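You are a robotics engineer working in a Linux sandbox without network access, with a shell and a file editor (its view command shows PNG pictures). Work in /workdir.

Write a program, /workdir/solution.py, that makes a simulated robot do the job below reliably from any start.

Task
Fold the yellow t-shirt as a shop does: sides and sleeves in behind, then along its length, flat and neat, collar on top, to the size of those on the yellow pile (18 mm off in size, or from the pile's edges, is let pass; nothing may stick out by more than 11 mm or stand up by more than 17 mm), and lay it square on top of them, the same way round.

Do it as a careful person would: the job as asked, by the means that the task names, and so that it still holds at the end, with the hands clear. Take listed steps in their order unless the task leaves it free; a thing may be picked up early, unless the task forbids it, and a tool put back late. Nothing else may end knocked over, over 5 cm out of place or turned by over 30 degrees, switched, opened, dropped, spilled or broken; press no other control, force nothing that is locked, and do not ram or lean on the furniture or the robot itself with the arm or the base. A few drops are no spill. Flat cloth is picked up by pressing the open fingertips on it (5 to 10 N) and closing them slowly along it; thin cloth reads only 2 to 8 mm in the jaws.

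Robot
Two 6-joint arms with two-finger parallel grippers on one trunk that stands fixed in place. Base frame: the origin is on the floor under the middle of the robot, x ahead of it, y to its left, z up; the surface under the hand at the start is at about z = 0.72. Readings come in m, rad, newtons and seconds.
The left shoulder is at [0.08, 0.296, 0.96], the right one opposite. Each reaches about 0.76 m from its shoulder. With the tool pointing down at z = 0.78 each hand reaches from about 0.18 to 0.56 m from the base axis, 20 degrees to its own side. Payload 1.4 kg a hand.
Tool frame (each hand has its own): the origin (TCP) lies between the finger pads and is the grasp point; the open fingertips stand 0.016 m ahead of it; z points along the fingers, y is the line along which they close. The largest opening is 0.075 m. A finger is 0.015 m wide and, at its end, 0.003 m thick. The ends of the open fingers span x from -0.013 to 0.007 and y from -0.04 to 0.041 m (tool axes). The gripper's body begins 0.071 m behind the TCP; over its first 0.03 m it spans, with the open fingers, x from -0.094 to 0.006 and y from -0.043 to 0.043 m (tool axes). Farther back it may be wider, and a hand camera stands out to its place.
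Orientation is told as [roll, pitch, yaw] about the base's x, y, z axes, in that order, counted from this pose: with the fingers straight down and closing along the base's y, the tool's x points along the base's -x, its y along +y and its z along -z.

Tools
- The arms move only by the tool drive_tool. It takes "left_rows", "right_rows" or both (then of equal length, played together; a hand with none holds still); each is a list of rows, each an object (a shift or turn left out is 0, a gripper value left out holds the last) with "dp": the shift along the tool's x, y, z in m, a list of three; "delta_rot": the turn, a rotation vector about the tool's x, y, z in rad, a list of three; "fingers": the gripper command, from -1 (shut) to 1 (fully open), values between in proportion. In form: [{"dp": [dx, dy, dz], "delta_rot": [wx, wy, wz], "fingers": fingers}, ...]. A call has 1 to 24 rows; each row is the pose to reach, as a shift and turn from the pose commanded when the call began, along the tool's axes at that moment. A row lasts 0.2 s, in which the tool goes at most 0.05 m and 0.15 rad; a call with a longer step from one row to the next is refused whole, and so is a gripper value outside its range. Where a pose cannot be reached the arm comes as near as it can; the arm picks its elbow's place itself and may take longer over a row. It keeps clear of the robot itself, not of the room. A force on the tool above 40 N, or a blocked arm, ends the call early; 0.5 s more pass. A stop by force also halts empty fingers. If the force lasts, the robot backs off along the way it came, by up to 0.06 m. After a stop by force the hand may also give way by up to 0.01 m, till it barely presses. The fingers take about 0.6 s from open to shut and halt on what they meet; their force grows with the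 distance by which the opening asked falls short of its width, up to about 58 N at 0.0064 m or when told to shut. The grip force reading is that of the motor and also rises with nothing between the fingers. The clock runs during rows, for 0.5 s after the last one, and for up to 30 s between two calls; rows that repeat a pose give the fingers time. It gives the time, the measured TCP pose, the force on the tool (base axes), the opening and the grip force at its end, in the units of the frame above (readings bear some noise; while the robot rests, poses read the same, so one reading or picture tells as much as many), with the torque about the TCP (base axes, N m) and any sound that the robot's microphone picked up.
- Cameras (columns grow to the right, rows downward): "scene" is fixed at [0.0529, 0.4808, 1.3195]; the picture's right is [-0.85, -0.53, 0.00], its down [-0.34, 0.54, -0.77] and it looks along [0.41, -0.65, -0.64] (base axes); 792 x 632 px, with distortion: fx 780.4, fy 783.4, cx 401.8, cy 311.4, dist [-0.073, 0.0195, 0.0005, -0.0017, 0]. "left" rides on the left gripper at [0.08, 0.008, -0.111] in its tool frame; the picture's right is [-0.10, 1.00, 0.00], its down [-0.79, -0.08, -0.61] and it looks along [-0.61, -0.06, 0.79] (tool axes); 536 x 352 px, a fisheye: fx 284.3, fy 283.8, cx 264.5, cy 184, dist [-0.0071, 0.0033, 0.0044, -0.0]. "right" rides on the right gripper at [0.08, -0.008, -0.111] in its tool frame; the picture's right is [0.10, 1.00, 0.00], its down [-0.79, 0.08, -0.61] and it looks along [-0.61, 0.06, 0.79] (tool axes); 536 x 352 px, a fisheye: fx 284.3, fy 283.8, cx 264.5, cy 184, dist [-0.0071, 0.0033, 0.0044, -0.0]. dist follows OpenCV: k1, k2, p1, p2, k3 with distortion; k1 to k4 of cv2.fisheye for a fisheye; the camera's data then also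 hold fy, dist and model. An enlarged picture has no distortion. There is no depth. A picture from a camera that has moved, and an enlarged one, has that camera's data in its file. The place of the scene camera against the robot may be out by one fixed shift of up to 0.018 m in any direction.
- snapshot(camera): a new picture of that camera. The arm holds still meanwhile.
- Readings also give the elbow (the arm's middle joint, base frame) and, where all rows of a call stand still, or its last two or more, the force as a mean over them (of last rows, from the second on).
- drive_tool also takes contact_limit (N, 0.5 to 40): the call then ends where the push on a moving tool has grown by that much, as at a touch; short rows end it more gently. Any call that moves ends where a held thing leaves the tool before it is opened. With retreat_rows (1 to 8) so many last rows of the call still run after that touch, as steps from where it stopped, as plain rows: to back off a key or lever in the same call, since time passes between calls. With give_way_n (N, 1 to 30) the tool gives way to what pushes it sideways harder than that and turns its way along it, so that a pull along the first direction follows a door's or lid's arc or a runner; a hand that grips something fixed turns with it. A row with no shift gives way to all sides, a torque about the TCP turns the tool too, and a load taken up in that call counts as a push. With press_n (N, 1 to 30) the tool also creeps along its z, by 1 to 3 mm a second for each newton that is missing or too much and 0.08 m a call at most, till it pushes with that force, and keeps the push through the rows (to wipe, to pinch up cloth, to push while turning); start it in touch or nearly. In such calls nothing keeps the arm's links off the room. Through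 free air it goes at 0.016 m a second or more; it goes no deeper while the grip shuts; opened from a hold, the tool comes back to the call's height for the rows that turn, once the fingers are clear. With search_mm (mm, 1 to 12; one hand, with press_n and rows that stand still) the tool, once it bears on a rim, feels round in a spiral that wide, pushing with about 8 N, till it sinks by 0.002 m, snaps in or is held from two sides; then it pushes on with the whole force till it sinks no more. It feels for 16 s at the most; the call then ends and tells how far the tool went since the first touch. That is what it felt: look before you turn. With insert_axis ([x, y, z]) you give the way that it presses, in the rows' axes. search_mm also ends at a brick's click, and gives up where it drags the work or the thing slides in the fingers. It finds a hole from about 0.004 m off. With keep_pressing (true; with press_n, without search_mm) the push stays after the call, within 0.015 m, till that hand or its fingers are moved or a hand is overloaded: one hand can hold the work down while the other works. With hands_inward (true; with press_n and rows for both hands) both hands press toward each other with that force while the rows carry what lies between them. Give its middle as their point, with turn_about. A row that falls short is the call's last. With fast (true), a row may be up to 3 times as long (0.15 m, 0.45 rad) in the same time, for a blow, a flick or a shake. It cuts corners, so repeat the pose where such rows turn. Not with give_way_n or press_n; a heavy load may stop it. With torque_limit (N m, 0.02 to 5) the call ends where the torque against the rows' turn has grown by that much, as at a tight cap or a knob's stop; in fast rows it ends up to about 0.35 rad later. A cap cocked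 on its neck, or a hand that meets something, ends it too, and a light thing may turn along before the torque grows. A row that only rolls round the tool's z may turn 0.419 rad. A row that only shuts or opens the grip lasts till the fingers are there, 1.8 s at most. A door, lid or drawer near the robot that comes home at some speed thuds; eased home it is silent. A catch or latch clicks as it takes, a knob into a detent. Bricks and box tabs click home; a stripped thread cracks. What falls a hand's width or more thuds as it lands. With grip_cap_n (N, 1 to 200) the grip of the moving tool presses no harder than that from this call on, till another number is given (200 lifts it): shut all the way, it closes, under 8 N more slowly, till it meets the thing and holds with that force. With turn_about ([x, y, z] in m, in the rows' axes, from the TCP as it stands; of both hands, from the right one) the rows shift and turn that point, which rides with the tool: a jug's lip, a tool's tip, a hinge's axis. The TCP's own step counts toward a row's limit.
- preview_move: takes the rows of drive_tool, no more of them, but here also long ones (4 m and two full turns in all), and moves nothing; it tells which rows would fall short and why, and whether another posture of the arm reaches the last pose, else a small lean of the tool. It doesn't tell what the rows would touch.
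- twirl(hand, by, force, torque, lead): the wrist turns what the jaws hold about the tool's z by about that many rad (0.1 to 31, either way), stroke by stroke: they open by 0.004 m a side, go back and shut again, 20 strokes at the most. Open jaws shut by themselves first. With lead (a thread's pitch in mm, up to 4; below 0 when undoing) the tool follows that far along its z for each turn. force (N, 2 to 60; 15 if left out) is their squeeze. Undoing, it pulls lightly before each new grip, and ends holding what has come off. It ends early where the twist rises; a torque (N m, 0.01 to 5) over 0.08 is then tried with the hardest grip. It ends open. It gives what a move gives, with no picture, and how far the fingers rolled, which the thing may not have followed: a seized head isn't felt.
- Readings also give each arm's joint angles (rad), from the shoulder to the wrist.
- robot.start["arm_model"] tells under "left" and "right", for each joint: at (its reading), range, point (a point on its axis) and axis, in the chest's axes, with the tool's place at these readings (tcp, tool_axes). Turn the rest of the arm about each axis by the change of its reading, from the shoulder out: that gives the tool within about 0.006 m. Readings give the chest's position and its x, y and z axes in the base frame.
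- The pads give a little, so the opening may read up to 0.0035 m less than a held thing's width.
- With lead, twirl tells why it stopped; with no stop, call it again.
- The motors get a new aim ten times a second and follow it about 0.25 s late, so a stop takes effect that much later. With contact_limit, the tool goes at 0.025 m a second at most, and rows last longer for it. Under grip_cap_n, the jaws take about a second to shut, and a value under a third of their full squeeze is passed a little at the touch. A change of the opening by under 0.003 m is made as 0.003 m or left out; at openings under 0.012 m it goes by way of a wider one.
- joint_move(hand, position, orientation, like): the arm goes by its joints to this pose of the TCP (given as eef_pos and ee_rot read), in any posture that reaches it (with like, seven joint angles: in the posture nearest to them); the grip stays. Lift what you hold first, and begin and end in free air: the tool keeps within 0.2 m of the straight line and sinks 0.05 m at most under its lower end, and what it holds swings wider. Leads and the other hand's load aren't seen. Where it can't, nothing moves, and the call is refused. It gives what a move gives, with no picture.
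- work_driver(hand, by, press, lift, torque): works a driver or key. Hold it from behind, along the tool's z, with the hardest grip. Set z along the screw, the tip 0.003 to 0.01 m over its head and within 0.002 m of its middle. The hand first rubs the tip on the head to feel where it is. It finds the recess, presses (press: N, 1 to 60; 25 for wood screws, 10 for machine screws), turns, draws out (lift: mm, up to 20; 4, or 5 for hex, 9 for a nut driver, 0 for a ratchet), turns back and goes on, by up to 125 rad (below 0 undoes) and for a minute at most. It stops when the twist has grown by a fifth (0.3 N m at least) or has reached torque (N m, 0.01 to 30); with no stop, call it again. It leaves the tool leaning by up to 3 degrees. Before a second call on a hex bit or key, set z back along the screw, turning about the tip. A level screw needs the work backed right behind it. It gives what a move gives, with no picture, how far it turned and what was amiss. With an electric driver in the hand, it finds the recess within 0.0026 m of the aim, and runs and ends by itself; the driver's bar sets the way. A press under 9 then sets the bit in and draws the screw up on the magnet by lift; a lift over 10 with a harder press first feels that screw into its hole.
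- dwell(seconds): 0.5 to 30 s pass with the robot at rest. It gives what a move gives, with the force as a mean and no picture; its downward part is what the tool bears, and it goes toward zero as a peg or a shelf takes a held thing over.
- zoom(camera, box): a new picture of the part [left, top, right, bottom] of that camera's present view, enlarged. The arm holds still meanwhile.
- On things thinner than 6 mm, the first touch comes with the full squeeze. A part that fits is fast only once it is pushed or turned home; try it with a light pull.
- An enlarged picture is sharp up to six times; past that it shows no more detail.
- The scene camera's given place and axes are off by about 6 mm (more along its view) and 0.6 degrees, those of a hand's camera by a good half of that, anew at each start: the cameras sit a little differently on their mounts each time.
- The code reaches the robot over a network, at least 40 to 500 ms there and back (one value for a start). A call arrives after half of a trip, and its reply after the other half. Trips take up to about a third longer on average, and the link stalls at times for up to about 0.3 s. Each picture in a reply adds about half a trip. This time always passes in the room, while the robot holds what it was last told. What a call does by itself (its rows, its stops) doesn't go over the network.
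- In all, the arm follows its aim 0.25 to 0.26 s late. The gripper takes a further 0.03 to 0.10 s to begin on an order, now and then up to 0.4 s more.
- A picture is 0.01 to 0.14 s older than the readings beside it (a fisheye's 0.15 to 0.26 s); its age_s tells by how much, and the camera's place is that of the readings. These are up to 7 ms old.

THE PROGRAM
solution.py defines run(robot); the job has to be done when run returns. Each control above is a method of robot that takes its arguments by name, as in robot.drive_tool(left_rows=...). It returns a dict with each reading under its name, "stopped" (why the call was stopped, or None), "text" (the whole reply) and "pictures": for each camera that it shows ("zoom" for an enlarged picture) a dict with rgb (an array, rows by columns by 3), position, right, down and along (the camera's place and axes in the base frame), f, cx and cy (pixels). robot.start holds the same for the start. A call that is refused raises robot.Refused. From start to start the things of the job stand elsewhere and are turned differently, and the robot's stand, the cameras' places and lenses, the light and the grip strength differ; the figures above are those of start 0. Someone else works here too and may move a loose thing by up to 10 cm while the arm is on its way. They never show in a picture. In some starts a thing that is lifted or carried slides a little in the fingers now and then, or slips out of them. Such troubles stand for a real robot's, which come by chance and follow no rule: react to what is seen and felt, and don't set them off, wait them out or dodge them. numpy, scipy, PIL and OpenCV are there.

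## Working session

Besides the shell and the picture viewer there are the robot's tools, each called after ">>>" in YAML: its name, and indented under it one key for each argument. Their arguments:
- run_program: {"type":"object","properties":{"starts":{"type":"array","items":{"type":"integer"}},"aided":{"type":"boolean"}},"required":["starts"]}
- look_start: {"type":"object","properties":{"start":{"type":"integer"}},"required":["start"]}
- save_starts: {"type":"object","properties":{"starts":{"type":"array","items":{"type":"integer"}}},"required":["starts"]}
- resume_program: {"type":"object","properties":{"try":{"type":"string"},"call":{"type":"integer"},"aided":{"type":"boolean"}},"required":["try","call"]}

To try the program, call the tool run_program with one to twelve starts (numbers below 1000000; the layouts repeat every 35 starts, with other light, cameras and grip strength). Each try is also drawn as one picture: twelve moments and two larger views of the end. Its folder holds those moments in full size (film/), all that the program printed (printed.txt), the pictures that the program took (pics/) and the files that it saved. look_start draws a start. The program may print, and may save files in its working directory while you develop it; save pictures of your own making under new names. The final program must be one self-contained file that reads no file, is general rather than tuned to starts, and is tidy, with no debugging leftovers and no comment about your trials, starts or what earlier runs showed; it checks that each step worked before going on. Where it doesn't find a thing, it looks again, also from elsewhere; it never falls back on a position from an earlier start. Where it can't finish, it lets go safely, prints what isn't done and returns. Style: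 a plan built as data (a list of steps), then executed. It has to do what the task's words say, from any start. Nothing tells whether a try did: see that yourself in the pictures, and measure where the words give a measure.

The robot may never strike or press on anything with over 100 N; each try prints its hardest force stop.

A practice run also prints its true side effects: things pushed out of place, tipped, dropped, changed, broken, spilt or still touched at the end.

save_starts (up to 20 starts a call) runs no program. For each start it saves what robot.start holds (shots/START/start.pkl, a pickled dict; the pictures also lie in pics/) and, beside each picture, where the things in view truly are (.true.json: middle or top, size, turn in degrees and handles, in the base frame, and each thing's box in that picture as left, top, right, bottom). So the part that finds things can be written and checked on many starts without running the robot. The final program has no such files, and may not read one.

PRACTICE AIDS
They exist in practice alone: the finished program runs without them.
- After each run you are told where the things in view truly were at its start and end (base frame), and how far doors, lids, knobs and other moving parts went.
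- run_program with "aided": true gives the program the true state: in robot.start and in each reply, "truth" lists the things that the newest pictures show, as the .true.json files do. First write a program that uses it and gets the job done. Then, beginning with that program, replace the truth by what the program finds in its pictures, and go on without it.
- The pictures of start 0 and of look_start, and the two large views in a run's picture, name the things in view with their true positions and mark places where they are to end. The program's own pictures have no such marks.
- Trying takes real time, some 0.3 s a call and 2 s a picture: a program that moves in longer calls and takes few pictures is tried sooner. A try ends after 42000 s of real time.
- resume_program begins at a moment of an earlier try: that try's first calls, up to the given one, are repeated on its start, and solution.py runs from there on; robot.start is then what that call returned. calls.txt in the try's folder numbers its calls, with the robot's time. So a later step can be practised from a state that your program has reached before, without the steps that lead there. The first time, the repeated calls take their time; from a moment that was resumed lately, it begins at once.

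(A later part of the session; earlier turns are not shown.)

>>> run_program:
  starts: [5,3,4,30,9,29]
  aided: true

```text
start 5: the program ran to its end; ended at 158 s after 100 calls; force stops 0; side effects: none; picture: runs/020_start5/film.png
truly, at the start (base frame, m): yellow t-shirt middle [0.42, -0.006, 0.722], its own corners (two of the hem, then the upper outer ends) [[0.163, 0.18, 0.722], [0.158, -0.185, 0.723], [0.543, -0.282, 0.723], [0.551, 0.266, 0.723]], the middle of its top edge [0.644, -0.01, 0.722], 100% lying open; folded yellow t-shirt middle [0.328, -0.399, 0.772], turned -76.0 degrees; folded yellow t-shirt middle [0.34, -0.393, 0.751], turned -75.0 degrees; folded yellow t-shirt middle [0.333, -0.389, 0.73], turned -78.0 degrees; red tape gun middle [0.364, 0.464, 0.749], turned 10.0 degrees
truly, at the end (base frame, m): yellow t-shirt middle [0.42, -0.006, 0.722], its own corners (two of the hem, then the upper outer ends) [[0.163, 0.18, 0.722], [0.158, -0.185, 0.723], [0.543, -0.282, 0.723], [0.551, 0.266, 0.723]], the middle of its top edge [0.644, -0.01, 0.722], 100% lying open; folded yellow t-shirt middle [0.328, -0.399, 0.772], turned -76.0 degrees; folded yellow t-shirt middle [0.34, -0.393, 0.751], turned -75.0 degrees; red tape gun middle [0.364, 0.464, 0.749], turned 10.0 degrees; folded yellow t-shirt middle [0.333, -0.389, 0.73], turned -78.0 degrees

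start 3: the program ran to its end; ended at 158 s after 99 calls; force stops 0; side effects: none; picture: runs/020_start3/film.png
truly, at the start (base frame, m): yellow t-shirt middle [0.506, -0.073, 0.722], its own corners (two of the hem, then the upper outer ends) [[0.275, 0.144, 0.722], [0.223, -0.217, 0.723], [0.593, -0.363, 0.723], [0.67, 0.18, 0.723]], the middle of its top edge [0.728, -0.105, 0.722], 100% lying open; folded yellow t-shirt middle [0.475, -0.548, 0.772], turned -88.0 degrees; folded yellow t-shirt middle [0.488, -0.547, 0.751], turned -87.0 degrees; folded yellow t-shirt middle [0.479, -0.544, 0.73], turned -90.0 degrees; red tape gun middle [0.414, 0.364, 0.749], turned 10.0 degrees
truly, at the end (base frame, m): yellow t-shirt middle [0.506, -0.073, 0.722], its own corners (two of the hem, then the upper outer ends) [[0.275, 0.144, 0.722], [0.223, -0.217, 0.723], [0.593, -0.363, 0.722], [0.67, 0.18, 0.722]], the middle of its top edge [0.728, -0.105, 0.722], 100% lying open; red tape gun middle [0.414, 0.364, 0.749], turned 10.0 degrees; brown carton right bottom flap middle [0.308, 0.595, 0.724], turned to -0.0 degrees (shut 90.0, open 0.0); brown carton right wall middle [0.39, 0.595, 0.724], turned to 2.0 degrees (shut 90.0, open 0.0); folded yellow t-shirt middle [0.475, -0.548, 0.772], turned -88.0 degrees; brown carton back bottom flap middle [0.304, 0.63, 0.731], turned to 0.0 degrees (shut 90.0, open 0.0); folded yellow t-shirt middle [0.488, -0.547, 0.751], turned -87.0 degrees; brown carton back wall middle [0.39, 0.63, 0.731], turned to 178.0 degrees (shut 90.0, open 0.0); brown carton right top flap middle [0.473, 0.595, 0.724], turned to -0.0 degrees (shut 90.0, open 0.0); folded yellow t-shirt middle [0.479, -0.544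, 0.73], turned -90.0 degrees; brown carton back top flap middle [0.477, 0.63, 0.731], turned to 0.0 degrees (shut 90.0, open 0.0)
truly, parts that move: brown carton right top flap turns from 90 (shut) to 0 (open) degrees: -0 at the start, -0 to -0 on the way, -0 at the end; brown carton right wall turns from 90 (shut) to 0 (open) degrees: 2 at the start, 2 to 2 on the way, 2 at the end; brown carton right bottom flap turns from 90 (shut) to 0 (open) degrees: -0 at the start, -0 to -0 on the way, -0 at the end; brown carton back wall turns from 90 (shut) to 0 (open) degrees: 178 at the start, 178 to 178 on the way, 178 at the end; brown carton back bottom flap turns from 90 (shut) to 0 (open) degrees: 0 at the start, 0 to 0 on the way, 0 at the end; brown carton back top flap turns from 90 (shut) to 0 (open) degrees: 0 at the start, 0 to 0 on the way, 0 at the end

start 4: the program ran to its end; ended at 155 s after 100 calls; force stops 0; side effects: none; picture: runs/020_start4/film.png
truly, at the start (base frame, m): yellow t-shirt middle [0.434, 0.064, 0.722], its own corners (two of the hem, then the upper outer ends) [[0.173, 0.245, 0.722], [0.175, -0.12, 0.723], [0.562, -0.21, 0.723], [0.559, 0.339, 0.723]], the middle of its top edge [0.658, 0.065, 0.722], 100% lying open; folded yellow t-shirt middle [0.31, -0.403, 0.772], turned -90.0 degrees; red tape gun middle [0.364, 0.464, 0.749], turned 10.0 degrees; folded yellow t-shirt middle [0.321, -0.404, 0.751], turned -89.0 degrees; folded yellow t-shirt middle [0.313, -0.4, 0.73], turned -92.0 degrees
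truly, at the end (base frame, m): yellow t-shirt middle [0.434, 0.064, 0.722], its own corners (two of the hem, then the upper outer ends) [[0.173, 0.245, 0.722], [0.175, -0.12, 0.723], [0.562, -0.21, 0.722], [0.56, 0.339, 0.722]], the middle of its top edge [0.658, 0.065, 0.722], 100% lying open; folded yellow t-shirt middle [0.31, -0.403, 0.772], turned -90.0 degrees; red tape gun middle [0.364, 0.464, 0.749], turned 10.0 degrees; folded yellow t-shirt middle [0.321, -0.404, 0.751], turned -89.0 degrees; folded yellow t-shirt middle [0.313, -0.4, 0.73], turned -92.0 degrees
truly, parts that move: brown carton right top flap turns from 90 (shut) to 0 (open) degrees: -0 at the start, -0 to -0 on the way, -0 at the end

start 30: the program ran to its end; ended at 146 s after 87 calls; force stops 0; side effects: none; picture: runs/020_start30/film.png
truly, at the start (base frame, m): yellow t-shirt middle [0.475, -0.042, 0.722], its own corners (two of the hem, then the upper outer ends) [[0.227, 0.157, 0.722], [0.204, -0.207, 0.723], [0.584, -0.324, 0.723], [0.619, 0.224, 0.723]], the middle of its top edge [0.699, -0.056, 0.722], 100% lying open; folded yellow t-shirt middle [0.396, -0.445, 0.772], turned -106.0 degrees; folded yellow t-shirt middle [0.404, -0.456, 0.751], turned -105.0 degrees; folded yellow t-shirt middle [0.4, -0.447, 0.73], turned -107.0 degrees
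truly, at the end (base frame, m): yellow t-shirt middle [0.475, -0.042, 0.722], its own corners (two of the hem, then the upper outer ends) [[0.227, 0.157, 0.722], [0.204, -0.207, 0.723], [0.584, -0.324, 0.723], [0.619, 0.224, 0.723]], the middle of its top edge [0.699, -0.056, 0.722], 100% lying open; red tape gun middle [0.414, 0.414, 0.749], turned 10.0 degrees; folded yellow t-shirt middle [0.396, -0.445, 0.772], turned -106.0 degrees; folded yellow t-shirt middle [0.404, -0.456, 0.751], turned -105.0 degrees; folded yellow t-shirt middle [0.4, -0.447, 0.73], turned -107.0 degrees; brown carton right bottom flap middle [0.308, 0.645, 0.724], turned to -0.0 degrees (shut 90.0, open 0.0); brown carton right wall middle [0.39, 0.645, 0.724], turned to 2.0 degrees (shut 90.0, open 0.0)
truly, parts that move: brown carton right top flap turns from 90 (shut) to 0 (open) degrees: -0 at the start, -0 to -0 on the way, -0 at the end; brown carton right bottom flap turns from 90 (shut) to 0 (open) degrees: -0 at the start, -0 to -0 on the way, -0 at the end; brown carton right wall turns from 90 (shut) to 0 (open) degrees: 2 at the start, 2 to 2 on the way, 2 at the end; brown carton back bottom flap turns from 90 (shut) to 0 (open) degrees: 0 at the start, 0 to 0 on the way, 0 at the end; brown carton back wall turns from 90 (shut) to 0 (open) degrees: 178 at the start, 178 to 178 on the way, 178 at the end

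start 9: the program ran to its end; ended at 136 s after 87 calls; force stops 0; side effects: none; picture: runs/020_start9/film.png
truly, at the start (base frame, m): yellow t-shirt middle [0.504, 0.095, 0.722], its own corners (two of the hem, then the upper outer ends) [[0.235, 0.264, 0.722], [0.255, -0.101, 0.723], [0.645, -0.172, 0.722], [0.616, 0.376, 0.722]], the middle of its top edge [0.728, 0.108, 0.722], 100% lying open; red tape gun middle [0.414, 0.514, 0.749], turned 10.0 degrees
truly, at the end (base frame, m): yellow t-shirt middle [0.504, 0.095, 0.722], its own corners (two of the hem, then the upper outer ends) [[0.235, 0.264, 0.722], [0.255, -0.101, 0.723], [0.645, -0.172, 0.722], [0.616, 0.376, 0.722]], the middle of its top edge [0.728, 0.108, 0.722], 100% lying open; folded yellow t-shirt middle [0.514, -0.382, 0.772], turned -91.0 degrees; folded yellow t-shirt middle [0.525, -0.384, 0.751], turned -90.0 degrees; red tape gun middle [0.414, 0.514, 0.749], turned 10.0 degrees; folded yellow t-shirt middle [0.517, -0.38, 0.73], turned -92.0 degrees
truly, parts that move: brown carton right top flap turns from 90 (shut) to 0 (open) degrees: -0 at the start, -0 to -0 on the way, -0 at the end

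start 29: the program ran to its end; ended at 134 s after 87 calls; force stops 0; side effects: none; picture: runs/020_start29/film.png
truly, at the start (base frame, m): yellow t-shirt middle [0.428, 0.082, 0.722], its own corners (two of the hem, then the upper outer ends) [[0.158, 0.249, 0.722], [0.18, -0.115, 0.723], [0.571, -0.184, 0.723], [0.538, 0.364, 0.723]], the middle of its top edge [0.652, 0.096, 0.722], 100% lying open; red tape gun middle [0.364, 0.514, 0.749], turned 10.0 degrees
truly, at the end (base frame, m): yellow t-shirt middle [0.428, 0.082, 0.722], its own corners (two of the hem, then the upper outer ends) [[0.158, 0.249, 0.722], [0.18, -0.115, 0.723], [0.571, -0.184, 0.723], [0.538, 0.364, 0.723]], the middle of its top edge [0.652, 0.096, 0.722], 100% lying open; folded yellow t-shirt middle [0.456, -0.395, 0.772], turned -88.0 degrees; folded yellow t-shirt middle [0.469, -0.394, 0.751], turned -87.0 degrees; red tape gun middle [0.364, 0.514, 0.749], turned 10.0 degrees; folded yellow t-shirt middle [0.46, -0.391, 0.73], turned -89.0 degrees
```

```bash
cd /workdir; ls runs | tail -7; for r in runs/020_*; do echo $r; grep PREV $r/log.txt | awk '{print length($0)}' | sort -n | uniq -c | tail -3 >/dev/null; grep -E "PREV|TROUBLE" $r/log.txt | grep -v -i "every row" | cut -c1-330 | head -12; done
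```

```text
019_start9
020_start29
020_start3
020_start30
020_start4
020_start5
020_start9
runs/020_start29
runs/020_start3
PREV fold_in_half/fold_over/carry/follow left hand would fall short: row 10 (row 10: the arm would meet the robot's body; short by 0.008 m and 0.0 rad; no clear posture reaches the last pose from here; it does with the tool turned by [0.035, 0.244, -0.105] rad about the base axes) right hand would fall short: row 9, 10 (row 9: t
runs/020_start30
runs/020_start4
PREV fold_in_half/fold_over/carry/follow left hand would fall short: row 9, 10 (row 9: the arm would meet the robot's body; short by 0.006 m and 0.0 rad; no clear posture reaches the last pose from here; it does with the tool turned by [0.052, 0.227, -0.105] rad about the base axes) right hand would fall short: row 10 (row 10: t
runs/020_start5
runs/020_start9
```

```bash
cd /workdir; ls; ls src; wc -l src/*.py; cat src/e_job.py
```

```text
build.py
cal1.py
cal2.py
cal3.py
cal4.py
cal5.py
cam.py
d2.py
d3.py
dry.py
e1.py
e2.py
e3.py
e4.py
e5.py
e6.py
fake.py
kin.py
lg.py
lib0.py
lib1.py
lib2.py
mk10.py
mk5.py
mk6.py
mk7.py
mk8.py
mk9.py
mkvar.py
mont.py
off.py
old
p1.py
p2.py
p3.py
pics
pl1.py
r1.py
r2.py
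r3.py
r4.py
r5.py
r6.py
r7.py
r8.py
rep.py
runs
seg.py
shots
solution.py
src
start0
t1.py
t10.py
t11.py
t12.py
t13.py
t2.py
t3.py
t4.py
t5.py
t6.py
t7.py
t8.py
t9.py
tfake.py
tmp
truths.py
v
vis0.py
w1.py
a_geom.py
b_vision.py
c_shapes.py
d_move.py
e_job.py
x_extra.py
x_ghost.py
z_dev.py
  166 src/a_geom.py
  197 src/b_vision.py
   33 src/c_shapes.py
  133 src/d_move.py
  399 src/e_job.py
    8 src/x_extra.py
   27 src/x_ghost.py
   66 src/z_dev.py
 1029 total


# ---------------------------------------------------------------- the job

ELSEWHERE = np.array([[0, 0, 0, 0, 0, 0], [0.03, 0.04, 0.05, 15, 0, 0], [-0.02, -0.04, 0.07, -15, -8, 0]])
SURVEY = [{"left": [0.28, 0.20, 0.975, -10, 0, 0], "right": [0.28, -0.30, 0.975, -10, 0, 0]},
          {"left": [0.28, 0.20, 0.975, -35, 0, 0], "right": [0.28, -0.15, 0.975, 25, 0, 0]}]
PARKED = [0.32, 0.30, 0.96, -20, 0, 0]
SLANT = 53                            # the heading at which both hands reach the shirt's left side
SIDE_PINCHES = [(0.208, 0.106), (HEM + 0.025, 0.095)]
SIDE_SPAN = 0.428
SIDE_END = -0.018
SIDE_OPENING, SIDE_FORCE = 0.035, 7
STRIP_PLACE = np.array([0.545, 0.07])
TURN_POINTS = [(0.11, 0.03), (-0.15, -0.03)]
FOLD_AT = -0.006
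FOLD_SPAN, FOLD_TILTS, FOLD_OPENING, FOLD_FORCE = 0.165, (25, 25), 0.05, 12
FOLD_HEIGHT, CUFFING = 0.14, True
GRIP_LEAN, GRIP_OPENING, GRIP_PUSH, GRIP_PIN, GRIP_BITE = 40, 0.06, 0.02, False, 0.014
STAGES = (0.5, 0)
AGREE = 0.6


class Job:
    """The hands, and the shirt and the pile as last seen."""

    def __init__(self, robot):
        self.hands = Hands(robot)
        self.shirt = self.pile = self.home = None
        self.attempt = 0

    def sight(self, pictures, guess, doubt, least_edges=20):
        """The thing as the pictures show it, or None. The hands are then steered by what they saw."""
        thing = fit(pictures, guess, doubt, 2.5 * PLAY)
        if thing.edge_count < least_edges or thing.agreement < AGREE:
            return None
        for picture in pictures:
            picture.arm.error = picture.error
        return thing

    def find(self, expected, view, name):
        """Look for a thing round the place where it is expected, from elsewhere if need be."""
        x, y = expected.place
        for shift in ELSEWHERE:
            for hand in view:
                self.hands.arms[hand].error = self.hands.arms[hand].usual_error
            self.hands.move({hand: view[hand] + shift for hand in view}, WIDE)
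            pictures = self.hands.look(view)
            guess = search(pictures, expected.shape, (x - 0.13, x + 0.13, y - 0.13, y + 0.13), expected.heading + np.arange(-42, 43, 6))
            thing = self.sight(pictures, guess, 0.05, 35)
            if thing:
                return thing
        raise Trouble(f"the {name} is not to be seen as it should lie")

    def find_shirt(self):
        y = self.shirt.place[1]
        view = {"left": [0.30, y + 0.17, 0.965, -15, 0, 0], "right": [0.28, min(y - 0.17, -0.1), 0.965, 22, 0, 0]}
        self.shirt = self.find(self.shirt, view, "shirt")

    def find_pile(self):
        view = {"right": [*self.pile.at(-0.05, 0), self.pile.shape.top + 0.19, self.pile.heading, 0, 0]}
        self.pile = self.find(self.pile, view, "pile")

    def look_again(self, thing, part):
        """A thing's place by the part of it that is in view; as it was, if that cannot be made out."""
        seen = self.sight(self.hands.look(), Thing(part, thing.place, thing.heading, thing.warp), 0.03)
        return Thing(thing.shape, seen.place, seen.heading, seen.warp) if seen else thing

    def take(self, poses_for, heights, opening, force):
        """Come down on the shirt by stages, see it anew from each, and pinch it."""
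        for height in heights:
            self.hands.move(poses_for(height))
            self.shirt = self.look_again(self.shirt, self.shirt.shape)
        self.hands.pinch(poses_for(0), opening + 0.01 * self.attempt, force, (0.67, 0.33, 0) if self.attempt else STAGES)

    def turn(self, place, heading, points, yaw, opening, delay):
        """Slide the shirt to a new place and heading under both hands; a delay over 1 holds the shift back."""
        shirt, count = self.shirt, int(np.clip(abs(heading - self.shirt.heading) / 4.4, 10, 22))
        paths = {hand: [] for hand in HANDS}
        for k in np.r_[0, eased(count)]:
            stage = Thing(shirt.shape, shirt.place + (place - shirt.place) * k ** delay, shirt.heading + (heading - shirt.heading) * k, shirt.warp)
            for hand, point in zip(HANDS, np.array(points) * (1 + 0.01 * k)):
                tilt = self.hands.arms[hand].tilt_needed(stage.at(*point), stage.heading + yaw) * (shirt.shape is STRIP)
                paths[hand].append([*stage.at(*point), shirt.shape.top, stage.heading + yaw, tilt, 0])
        self.hands.slide({hand: np.array(path) for hand, path in paths.items()}, 5, opening)
        self.shirt = Thing(shirt.shape, place, heading)

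    def axis(self):
        """A point on the middle line of the strip or packet, abreast of the badge, and that line's heading."""
        shirt = self.shirt
        near, far = ((shirt.at(u, v) + shirt.at(u, -v)) / 2 for u, v in shirt.shape.anchors[[0, len(shirt.shape.anchors) // 2 - 1]])
        heading = bearing(far - near)
        return near + unit(heading) * ((shirt.at(*shirt.shape.badge) - near) @ unit(heading)), heading

    def fold_over(self, where, ways, counts):
        """Pinch the strip across, at a distance behind the badge, and take the pinch along ways of (ahead, height, swing)."""

        def row(ahead, height, swing, span=FOLD_SPAN):
            point, heading = self.axis()
            return [*(point + (ahead - where()) * unit(heading)), TABLE + height, heading, span, swing, *FOLD_TILTS]

        self.take(lambda height: abreast(row(0, 0.013 + height, 0, FOLD_SPAN + max(height - 0.04, 0)), True), (0.12, 0.04), FOLD_OPENING, FOLD_FORCE)
        for way, count in zip(ways, counts):
            self.hands.carry(abreast(curve([row(*stage) for stage in way], count), True))
        *end, _, heading = row(*ways[-1][-1])[:4]
        self.hands.release(-0.012 * unit(heading), 0.04)
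        return np.array(end), heading

    def pile_left(self):
        return max(self.pile.at(u, WIDTH / 2 + 0.008)[1] for u in (-LENGTH / 2, LENGTH / 2))

    def let_go(self):
        """Lay down what the hands hold, open them and raise them."""
        hands = self.hands
        if any(HOLDING < arm.opening < 0.022 for arm in hands.arms.values()):
            tips = [arm.tip() for arm in hands.arms.values()]
            floor = PILE_TOP if any(np.linalg.norm(tip[:2] - self.pile.place) < 0.16 for tip in tips) else TABLE
            goals = hands.shifted(HANDS, [0, 0, min(floor + 0.03 - min(tip[2] for tip in tips), 0)])
            hands.move({hand: goal * [1, 1, 1, 1, 1, 0.4] for hand, goal in goals.items()})
        hands.release([0, 0], 0.04)


def survey(job):
    """Find the shirt and the pile, and learn the arms' errors from the shirt's known outline."""
    pictures = []
    for view in SURVEY:
        job.hands.move({hand: view[hand] + ELSEWHERE[job.attempt] for hand in HANDS}, WIDE)
        pictures += job.hands.look()
    guess = search(pictures, FLAT, (0.28, 0.64, -0.2, 0.28), np.arange(-40, 41, 5))
    shirt = fit(pictures, guess, 0.05, ERROR_SPREAD, (0.06, 0.045, 0.03, 0.018, 0.01, 0.008))
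    if shirt.edge_count < 120 or shirt.agreement < 0.85:
        raise Trouble("no yellow t-shirt is seen lying flat")
    for arm in job.hands.arms.values():
        arm.usual_error = arm.error = np.mean([picture.error for picture in pictures if picture.arm is arm], 0)
    job.shirt = Thing(SHIRT, shirt.place, shirt.heading)
    area = (0.22, 0.58, -0.64, min(shirt.place[1] - 0.27, -0.18))
    job.pile = search([picture for picture in pictures if picture.arm.hand == "right"], PILE, area, np.arange(-40, 41, 5))


def pile_is_seen(job):
    job.find_pile()


def turn_shirt(job):
    job.find_shirt()
    shirt = job.shirt
    room = np.clip(job.pile_left() + 0.315 - shirt.place[1], 0, 0.03) * (job.attempt == 0)
    sleeve = np.clip(0.61 - shirt.at(0, 0.17)[0], 0.07, 0.1)
    job.turn(np.array([0.495, shirt.place[1] + room]), SLANT, [(sleeve, 0.17), (-0.14, -0.115)], -40, 0.05, 0.8)


def side_is_in_reach(job):
    job.find_shirt()
    far, near = (job.shirt.at(*pinch)[0] for pinch in SIDE_PINCHES)
    if abs(job.shirt.heading - SLANT) > 12 or near < 0.245 or far > 0.58:
        raise Trouble("the shirt's left side is out of reach")


def fold_sides(job):
    """Hang the shirt from its left fold, lay its right side down, and lay the body back over it."""
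    hands = job.hands
    tilt = hands.arms["left"].tilt_needed(job.shirt.at(*SIDE_PINCHES[0]), job.shirt.heading)
    wider = 2 * (SIDE_PINCHES[0][1] - SIDE_PINCHES[1][1])

    def over(height):
        return np.r_[between(*(job.shirt.at(*pinch) for pinch in SIDE_PINCHES), SHIRT.top + height), 0, tilt, 0]

    def at(out, height, swing, rise):
        return [*(origin + out * unit(-3)), TABLE + height, -3, SIDE_SPAN, swing, 8, 0, *(wider * unit(180 - rise))]

    job.take(lambda height: abreast(over(height), False), (0.08, 0.03), SIDE_OPENING, SIDE_FORCE)
    begin = np.r_[over(0), 0, 0]
    origin = np.array([STRIP_PLACE[0] - 0.095, max(job.pile_left() + 0.275, min(0.03, job.shirt.place[1] + 0.04))])
    lifted = [*(begin[:2] + [0.012, -0.008]), TABLE + 0.08, begin[3] + 2, SIDE_SPAN, 7, tilt, 0, 0, 0]
    swung = [*((begin[:2] + origin) / 2 + [0.02, 0]), TABLE + 0.27, (begin[3] - 3) / 2, SIDE_SPAN, 26, tilt / 2 + 8, 4, 0, 0]
    hanging, spread = at(0, 0.41, 46, 90), at(0.19, 0.2, 36, 90)
    for waypoints, count in [
            ([begin, lifted], 4),
            ([lifted, swung, hanging], 13),
            ([hanging, at(0.02, 0.37, 44, 90), spread], 10),
            ([spread, at(SIDE_END + 0.118, 0.118, 27, 45), at(SIDE_END + 0.022, 0.035, 25, 10), at(SIDE_END, 0.014, 25, 0)], 12)]:
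        rows = curve(waypoints, count)
        paths = abreast(rows[:, :8], False)
        paths["left"][:, [0, 2]] += rows[:, 8:]
        hands.carry(paths)
    hands.release([-0.02, 0])
    job.shirt = Thing(STRIP, origin + (SIDE_END + 0.093) * unit(-3), 88)


def sides_are_in(job):
    job.find_shirt()


def turn_strip(job):
    job.turn(STRIP_PLACE, -3, TURN_POINTS, -25, WIDE, 2)


def strip_is_ahead(job):
    job.find_shirt()
    if abs(job.shirt.heading) > 16 or np.linalg.norm(job.shirt.place - STRIP_PLACE) > 0.04:
        raise Trouble("the strip does not lie straight ahead")


def turn_hem_under(job):
    """Lift the strip near its hem till that hangs, and lay it down backward."""
    if not CUFFING:
        return

    def where():
        point, heading = job.axis()
        return (point - job.shirt.at(HEM, 0)) @ unit(heading) - CUFF

    top = (0.06, CUFF, 30)
    end, heading = job.fold_over(where, [[(0, 0.013, 0), (0.025, 0.06, 12), top], [top, (0.045, 0.065, 30), (0.005, 0.025, 26), (-0.008, 0.016, 24)]], [6, 7])
    job.shirt = Thing(CUFFED, end - (HEM + CUFF + 0.02) * unit(heading), heading)


def hem_is_under(job):
    if CUFFING:
        job.find_shirt()


def fold_in_half(job):
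    """Lift the strip by its middle, and lay it down backward with the hem's half below."""
    h = FOLD_HEIGHT
    if CUFFING:
        end, top = -0.275, (-0.11, h, 15)
        ways = [[(0, 0.013, 0), (-0.03, 0.075, 5), top], [top, (-0.19, 0.10, 18), (end + 0.02, 0.035, 16), (end, 0.018, 16)]]
    else:
        trail, end = np.interp(h, [0.11, 0.13, 0.15, 0.17, 0.19], [0.155, 0.135, 0.113, 0.088, 0.06]), 0.255 - job.shirt.place[0] - FOLD_AT
        ahead = end + 0.22 + trail
        top, over = (ahead, h, 25), (ahead - trail - np.sqrt(0.215 ** 2 - h ** 2) + 0.02, h, 20)
        ways = [[(0, 0.013, 0), (0.35 * ahead, 0.08, 10), top], [top, over], [over, (end + 0.025, 0.06, 16), (end, 0.018, 16)]]
    end, heading = job.fold_over(lambda: BADGE - FOLD_AT, ways, [8, 10, 8])
    job.shirt = Thing(PACKET, end + 0.1 * unit(heading), heading)


def packet_is_folded(job):
    job.find_shirt()


def near_pile(job):
    """The pile where both hands reach it, turned so that a straight push on its side takes it home."""
    home, y = job.home, job.shirt.place[1] - 0.33
    place = np.array([np.clip(home.place[0] + (home.place[1] - y) * np.tan(np.radians(home.heading)), 0.39, 0.40), y])
    return Thing(PILE, place, np.clip(bearing(home.place - place) + 90, -3, 8))


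def fetch_pile(job):
    """Press on the middle of the pile and draw it."""
    job.find_pile()
    job.home = job.home or job.pile
    pile, goal = job.pile, near_pile(job)
    begin, way = np.r_[pile.place, PILE_TOP, pile.heading, 0, 0], np.r_[goal.place - pile.place, 0, goal.heading - pile.heading, 0, 0]
    steps = np.r_[0, eased(int(np.clip(np.linalg.norm(way[:2]) / 0.015, 8, 24)))]
    job.hands.slide({"right": begin + steps[:, None] * way}, 10, WIDE)
    job.pile = goal


def pile_is_near(job):
    job.find_pile()
    if np.linalg.norm(job.pile.place - near_pile(job).place) > 0.022:
        raise Trouble("the pile is not within reach of both hands")


def lay_on_pile(job):
    """Take the packet by both sides at the shoulders, set its fold on the pile's near end and lay it forward."""
    hands, hold = job.hands, SHOULDER - 0.12 - 0.024

    def beside(gap, height, opening, ahead=0, pitch=10):
        left, right = job.shirt.at(hold, HALF + 0.004), job.shirt.at(hold, -HALF - 0.004)
        heading = job.axis()[1]
        return [*((left + right) / 2 + ahead * unit(heading)), TABLE + height, heading, np.linalg.norm(left - right) + 2 * gap, pitch, GRIP_LEAN, opening]

    def on_pile(along, height, pitch, gap=-GRIP_BITE, opening=0):
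        return [*job.pile.at(along, 0), PILE_TOP + height, job.pile.heading, beside(gap, 0, 0)[4], pitch, GRIP_LEAN, opening]

    def go(waypoints, counts):
        rows = np.vstack([curve(leg, count) for *leg, count in zip(waypoints, waypoints[1:], counts)])
        hands.follow(astride(rows), rows[:, 7])

    def carry(waypoints, count):
        hands.carry(astride(curve(waypoints, count)))

    for gap, height in (0.03, 0.11), (0.02, 0.035):
        hands.move(astride(beside(gap, height, GRIP_OPENING)), GRIP_OPENING)
        job.shirt = job.look_again(job.shirt, PACKET)
    down, pushed = beside(0.014, -0.004, GRIP_OPENING), beside(-GRIP_PUSH, -0.003, GRIP_OPENING)
    hands.move(astride(down))
    shut = beside(-GRIP_PUSH, 0.001, 0)
    go(*([[down, shut, shut], [9, 2]] if GRIP_PIN else [[down, pushed, shut, shut], [5, 7, 2]]))
    hands.check_hold(TWO_PLIES)
    length = (np.array(beside(0, 0, 0)[:2]) - job.shirt.at(-0.12, 0)) @ unit(job.axis()[1])
    end = length - 0.116
    lifted = beside(-GRIP_BITE, 0.07, 0, -0.015, 20)
    hanging = beside(-GRIP_BITE, 0.30, 0, -0.15, 45)
    carry([shut, lifted], 5)
    over = on_pile(-0.1, length + 0.04, 45)
    carry([lifted, beside(-GRIP_BITE, 0.19, 0, -0.09, 38), hanging, over], 18)
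    halfway = on_pile(end - 0.28 * length, 0.68 * length, 32)
    carry([over, on_pile(-0.1, length + 0.003, 45), on_pile(-0.06, length - 0.012, 42), halfway], 9)
    laid = on_pile(end, 0.008, 10)
    carry([halfway, on_pile(end - 0.012, 0.045, 18), laid], 8)
    opened = on_pile(end, 0.008, 10, -GRIP_BITE + 0.002, 0.04)
    go([laid, opened, on_pile(end, 0.01, 10, 0.03, 0.04), on_pile(end, 0.09, 10, 0.05, 0.04)], [4, 4, 4])
    hands.move({"left": PARKED, "right": [*job.pile.at(-0.05, -0.06), 0.98, job.pile.heading + 20, 0, 0]}, WIDE)
    job.pile = Thing(ON_PILE, job.pile.place, job.pile.heading)


def shirt_is_on_pile(job):
    job.find_pile()


def push_pile(job, travel, heading):
    """Push on the lowest shirt's left side with both fingertips, and steer it to a heading on the way."""
    hands, pile = job.hands, job.pile
    steps = np.r_[0, eased(int(np.clip(travel / 0.013 + 3, 6, 20)))]
    headings = pile.heading + steps * np.clip(heading - pile.heading, -180 * travel, 180 * travel)
    ways = unit(headings - 90).T
    places = pile.place + np.cumsum(ways * np.diff(steps, prepend=0)[:, None], 0) * travel

    def at(i, back=0, z=TABLE + 0.011):
        return [*(places[i] - ways[i] * (WIDTH / 2 + back)), z, headings[i] + 90, -15, 0]

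    hands.move({"right": at(0, 0.045, 0.88)}, WIDE)
    hands.move({"right": at(0, 0.045)})
    hands.follow({"right": [at(0, 0.03), at(0, 0.015)] + [at(i) for i in range(len(steps))]})
    hands.follow({"right": curve([at(-1), at(-1, 0.03, TABLE + 0.02), at(-1, 0.04, 0.88)], 7)})
    job.pile = Thing(pile.shape, places[-1], headings[-1])


def return_pile(job):
    """Push the pile home by stages, and turn it toward its first heading in the last one."""
    if job.home is None:
        return
    job.hands.move({"left": PARKED})
    for _ in range(4):
        way = job.home.place - job.pile.place
        left, straight = way @ unit(job.pile.heading - 90), bearing(way) + 90
        if left < 0.015:
            break
        if left > 0.16:
            push_pile(job, min(left - 0.1, 0.14), 1.5 * straight - 0.5 * job.pile.heading)
        else:
            push_pile(job, left, np.average([2 * straight - job.pile.heading, job.home.heading], weights=[left ** 2, 0.19 ** 2]))
        job.find_pile()


def pile_is_home(job):
    if job.home and (np.linalg.norm(job.home.place - job.pile.place) > 0.04 or abs(job.home.heading - job.pile.heading) > 25):
        raise Trouble("the pile is not back in its place")


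Step = namedtuple("Step", "name action check tries tidying", defaults=(3, False))

PLAN = [
    Step("find the shirt and the pile", survey, pile_is_seen),
    Step("turn the shirt within reach of both hands", turn_shirt, side_is_in_reach),
    Step("fold the sides and sleeves in behind", fold_sides, sides_are_in),
    Step("turn the shirt back", turn_strip, strip_is_ahead),
    Step("turn the hem under", turn_hem_under, hem_is_under),
    Step("fold the shirt along its length", fold_in_half, packet_is_folded),
    Step("draw the pile within reach", fetch_pile, pile_is_near),
    Step("lay the shirt on the pile", lay_on_pile, shirt_is_on_pile),
    Step("push the pile back to its place", return_pile, pile_is_home, 1, True),
]


def carry_out(job, step):
    """Do a step till its check passes. Gives what is wrong in the end, or None."""
    before = job.shirt and job.shirt.shape, job.pile and job.pile.shape
    for job.attempt in range(step.tries):
        try:
            if job.attempt and step.action in (fold_sides, turn_strip, turn_hem_under, fold_in_half, lay_on_pile):
                job.find_shirt()
            step.action(job)
            step.check(job)
            return None
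        except Trouble as trouble:
            wrong = trouble
            try:
                job.let_go()
            except Trouble:
                break
            if before[0] and before != (job.shirt.shape, job.pile.shape):
                break
    return wrong


def run(robot):
    job, failed = Job(robot), False
    for step in PLAN:
        if failed and not step.tidying:
            print(f"Not done: {step.name}.")
            continue
        wrong = carry_out(job, step)
        if wrong:
            print(f"Not done: {step.name} ({wrong}).")
            failed = True
```

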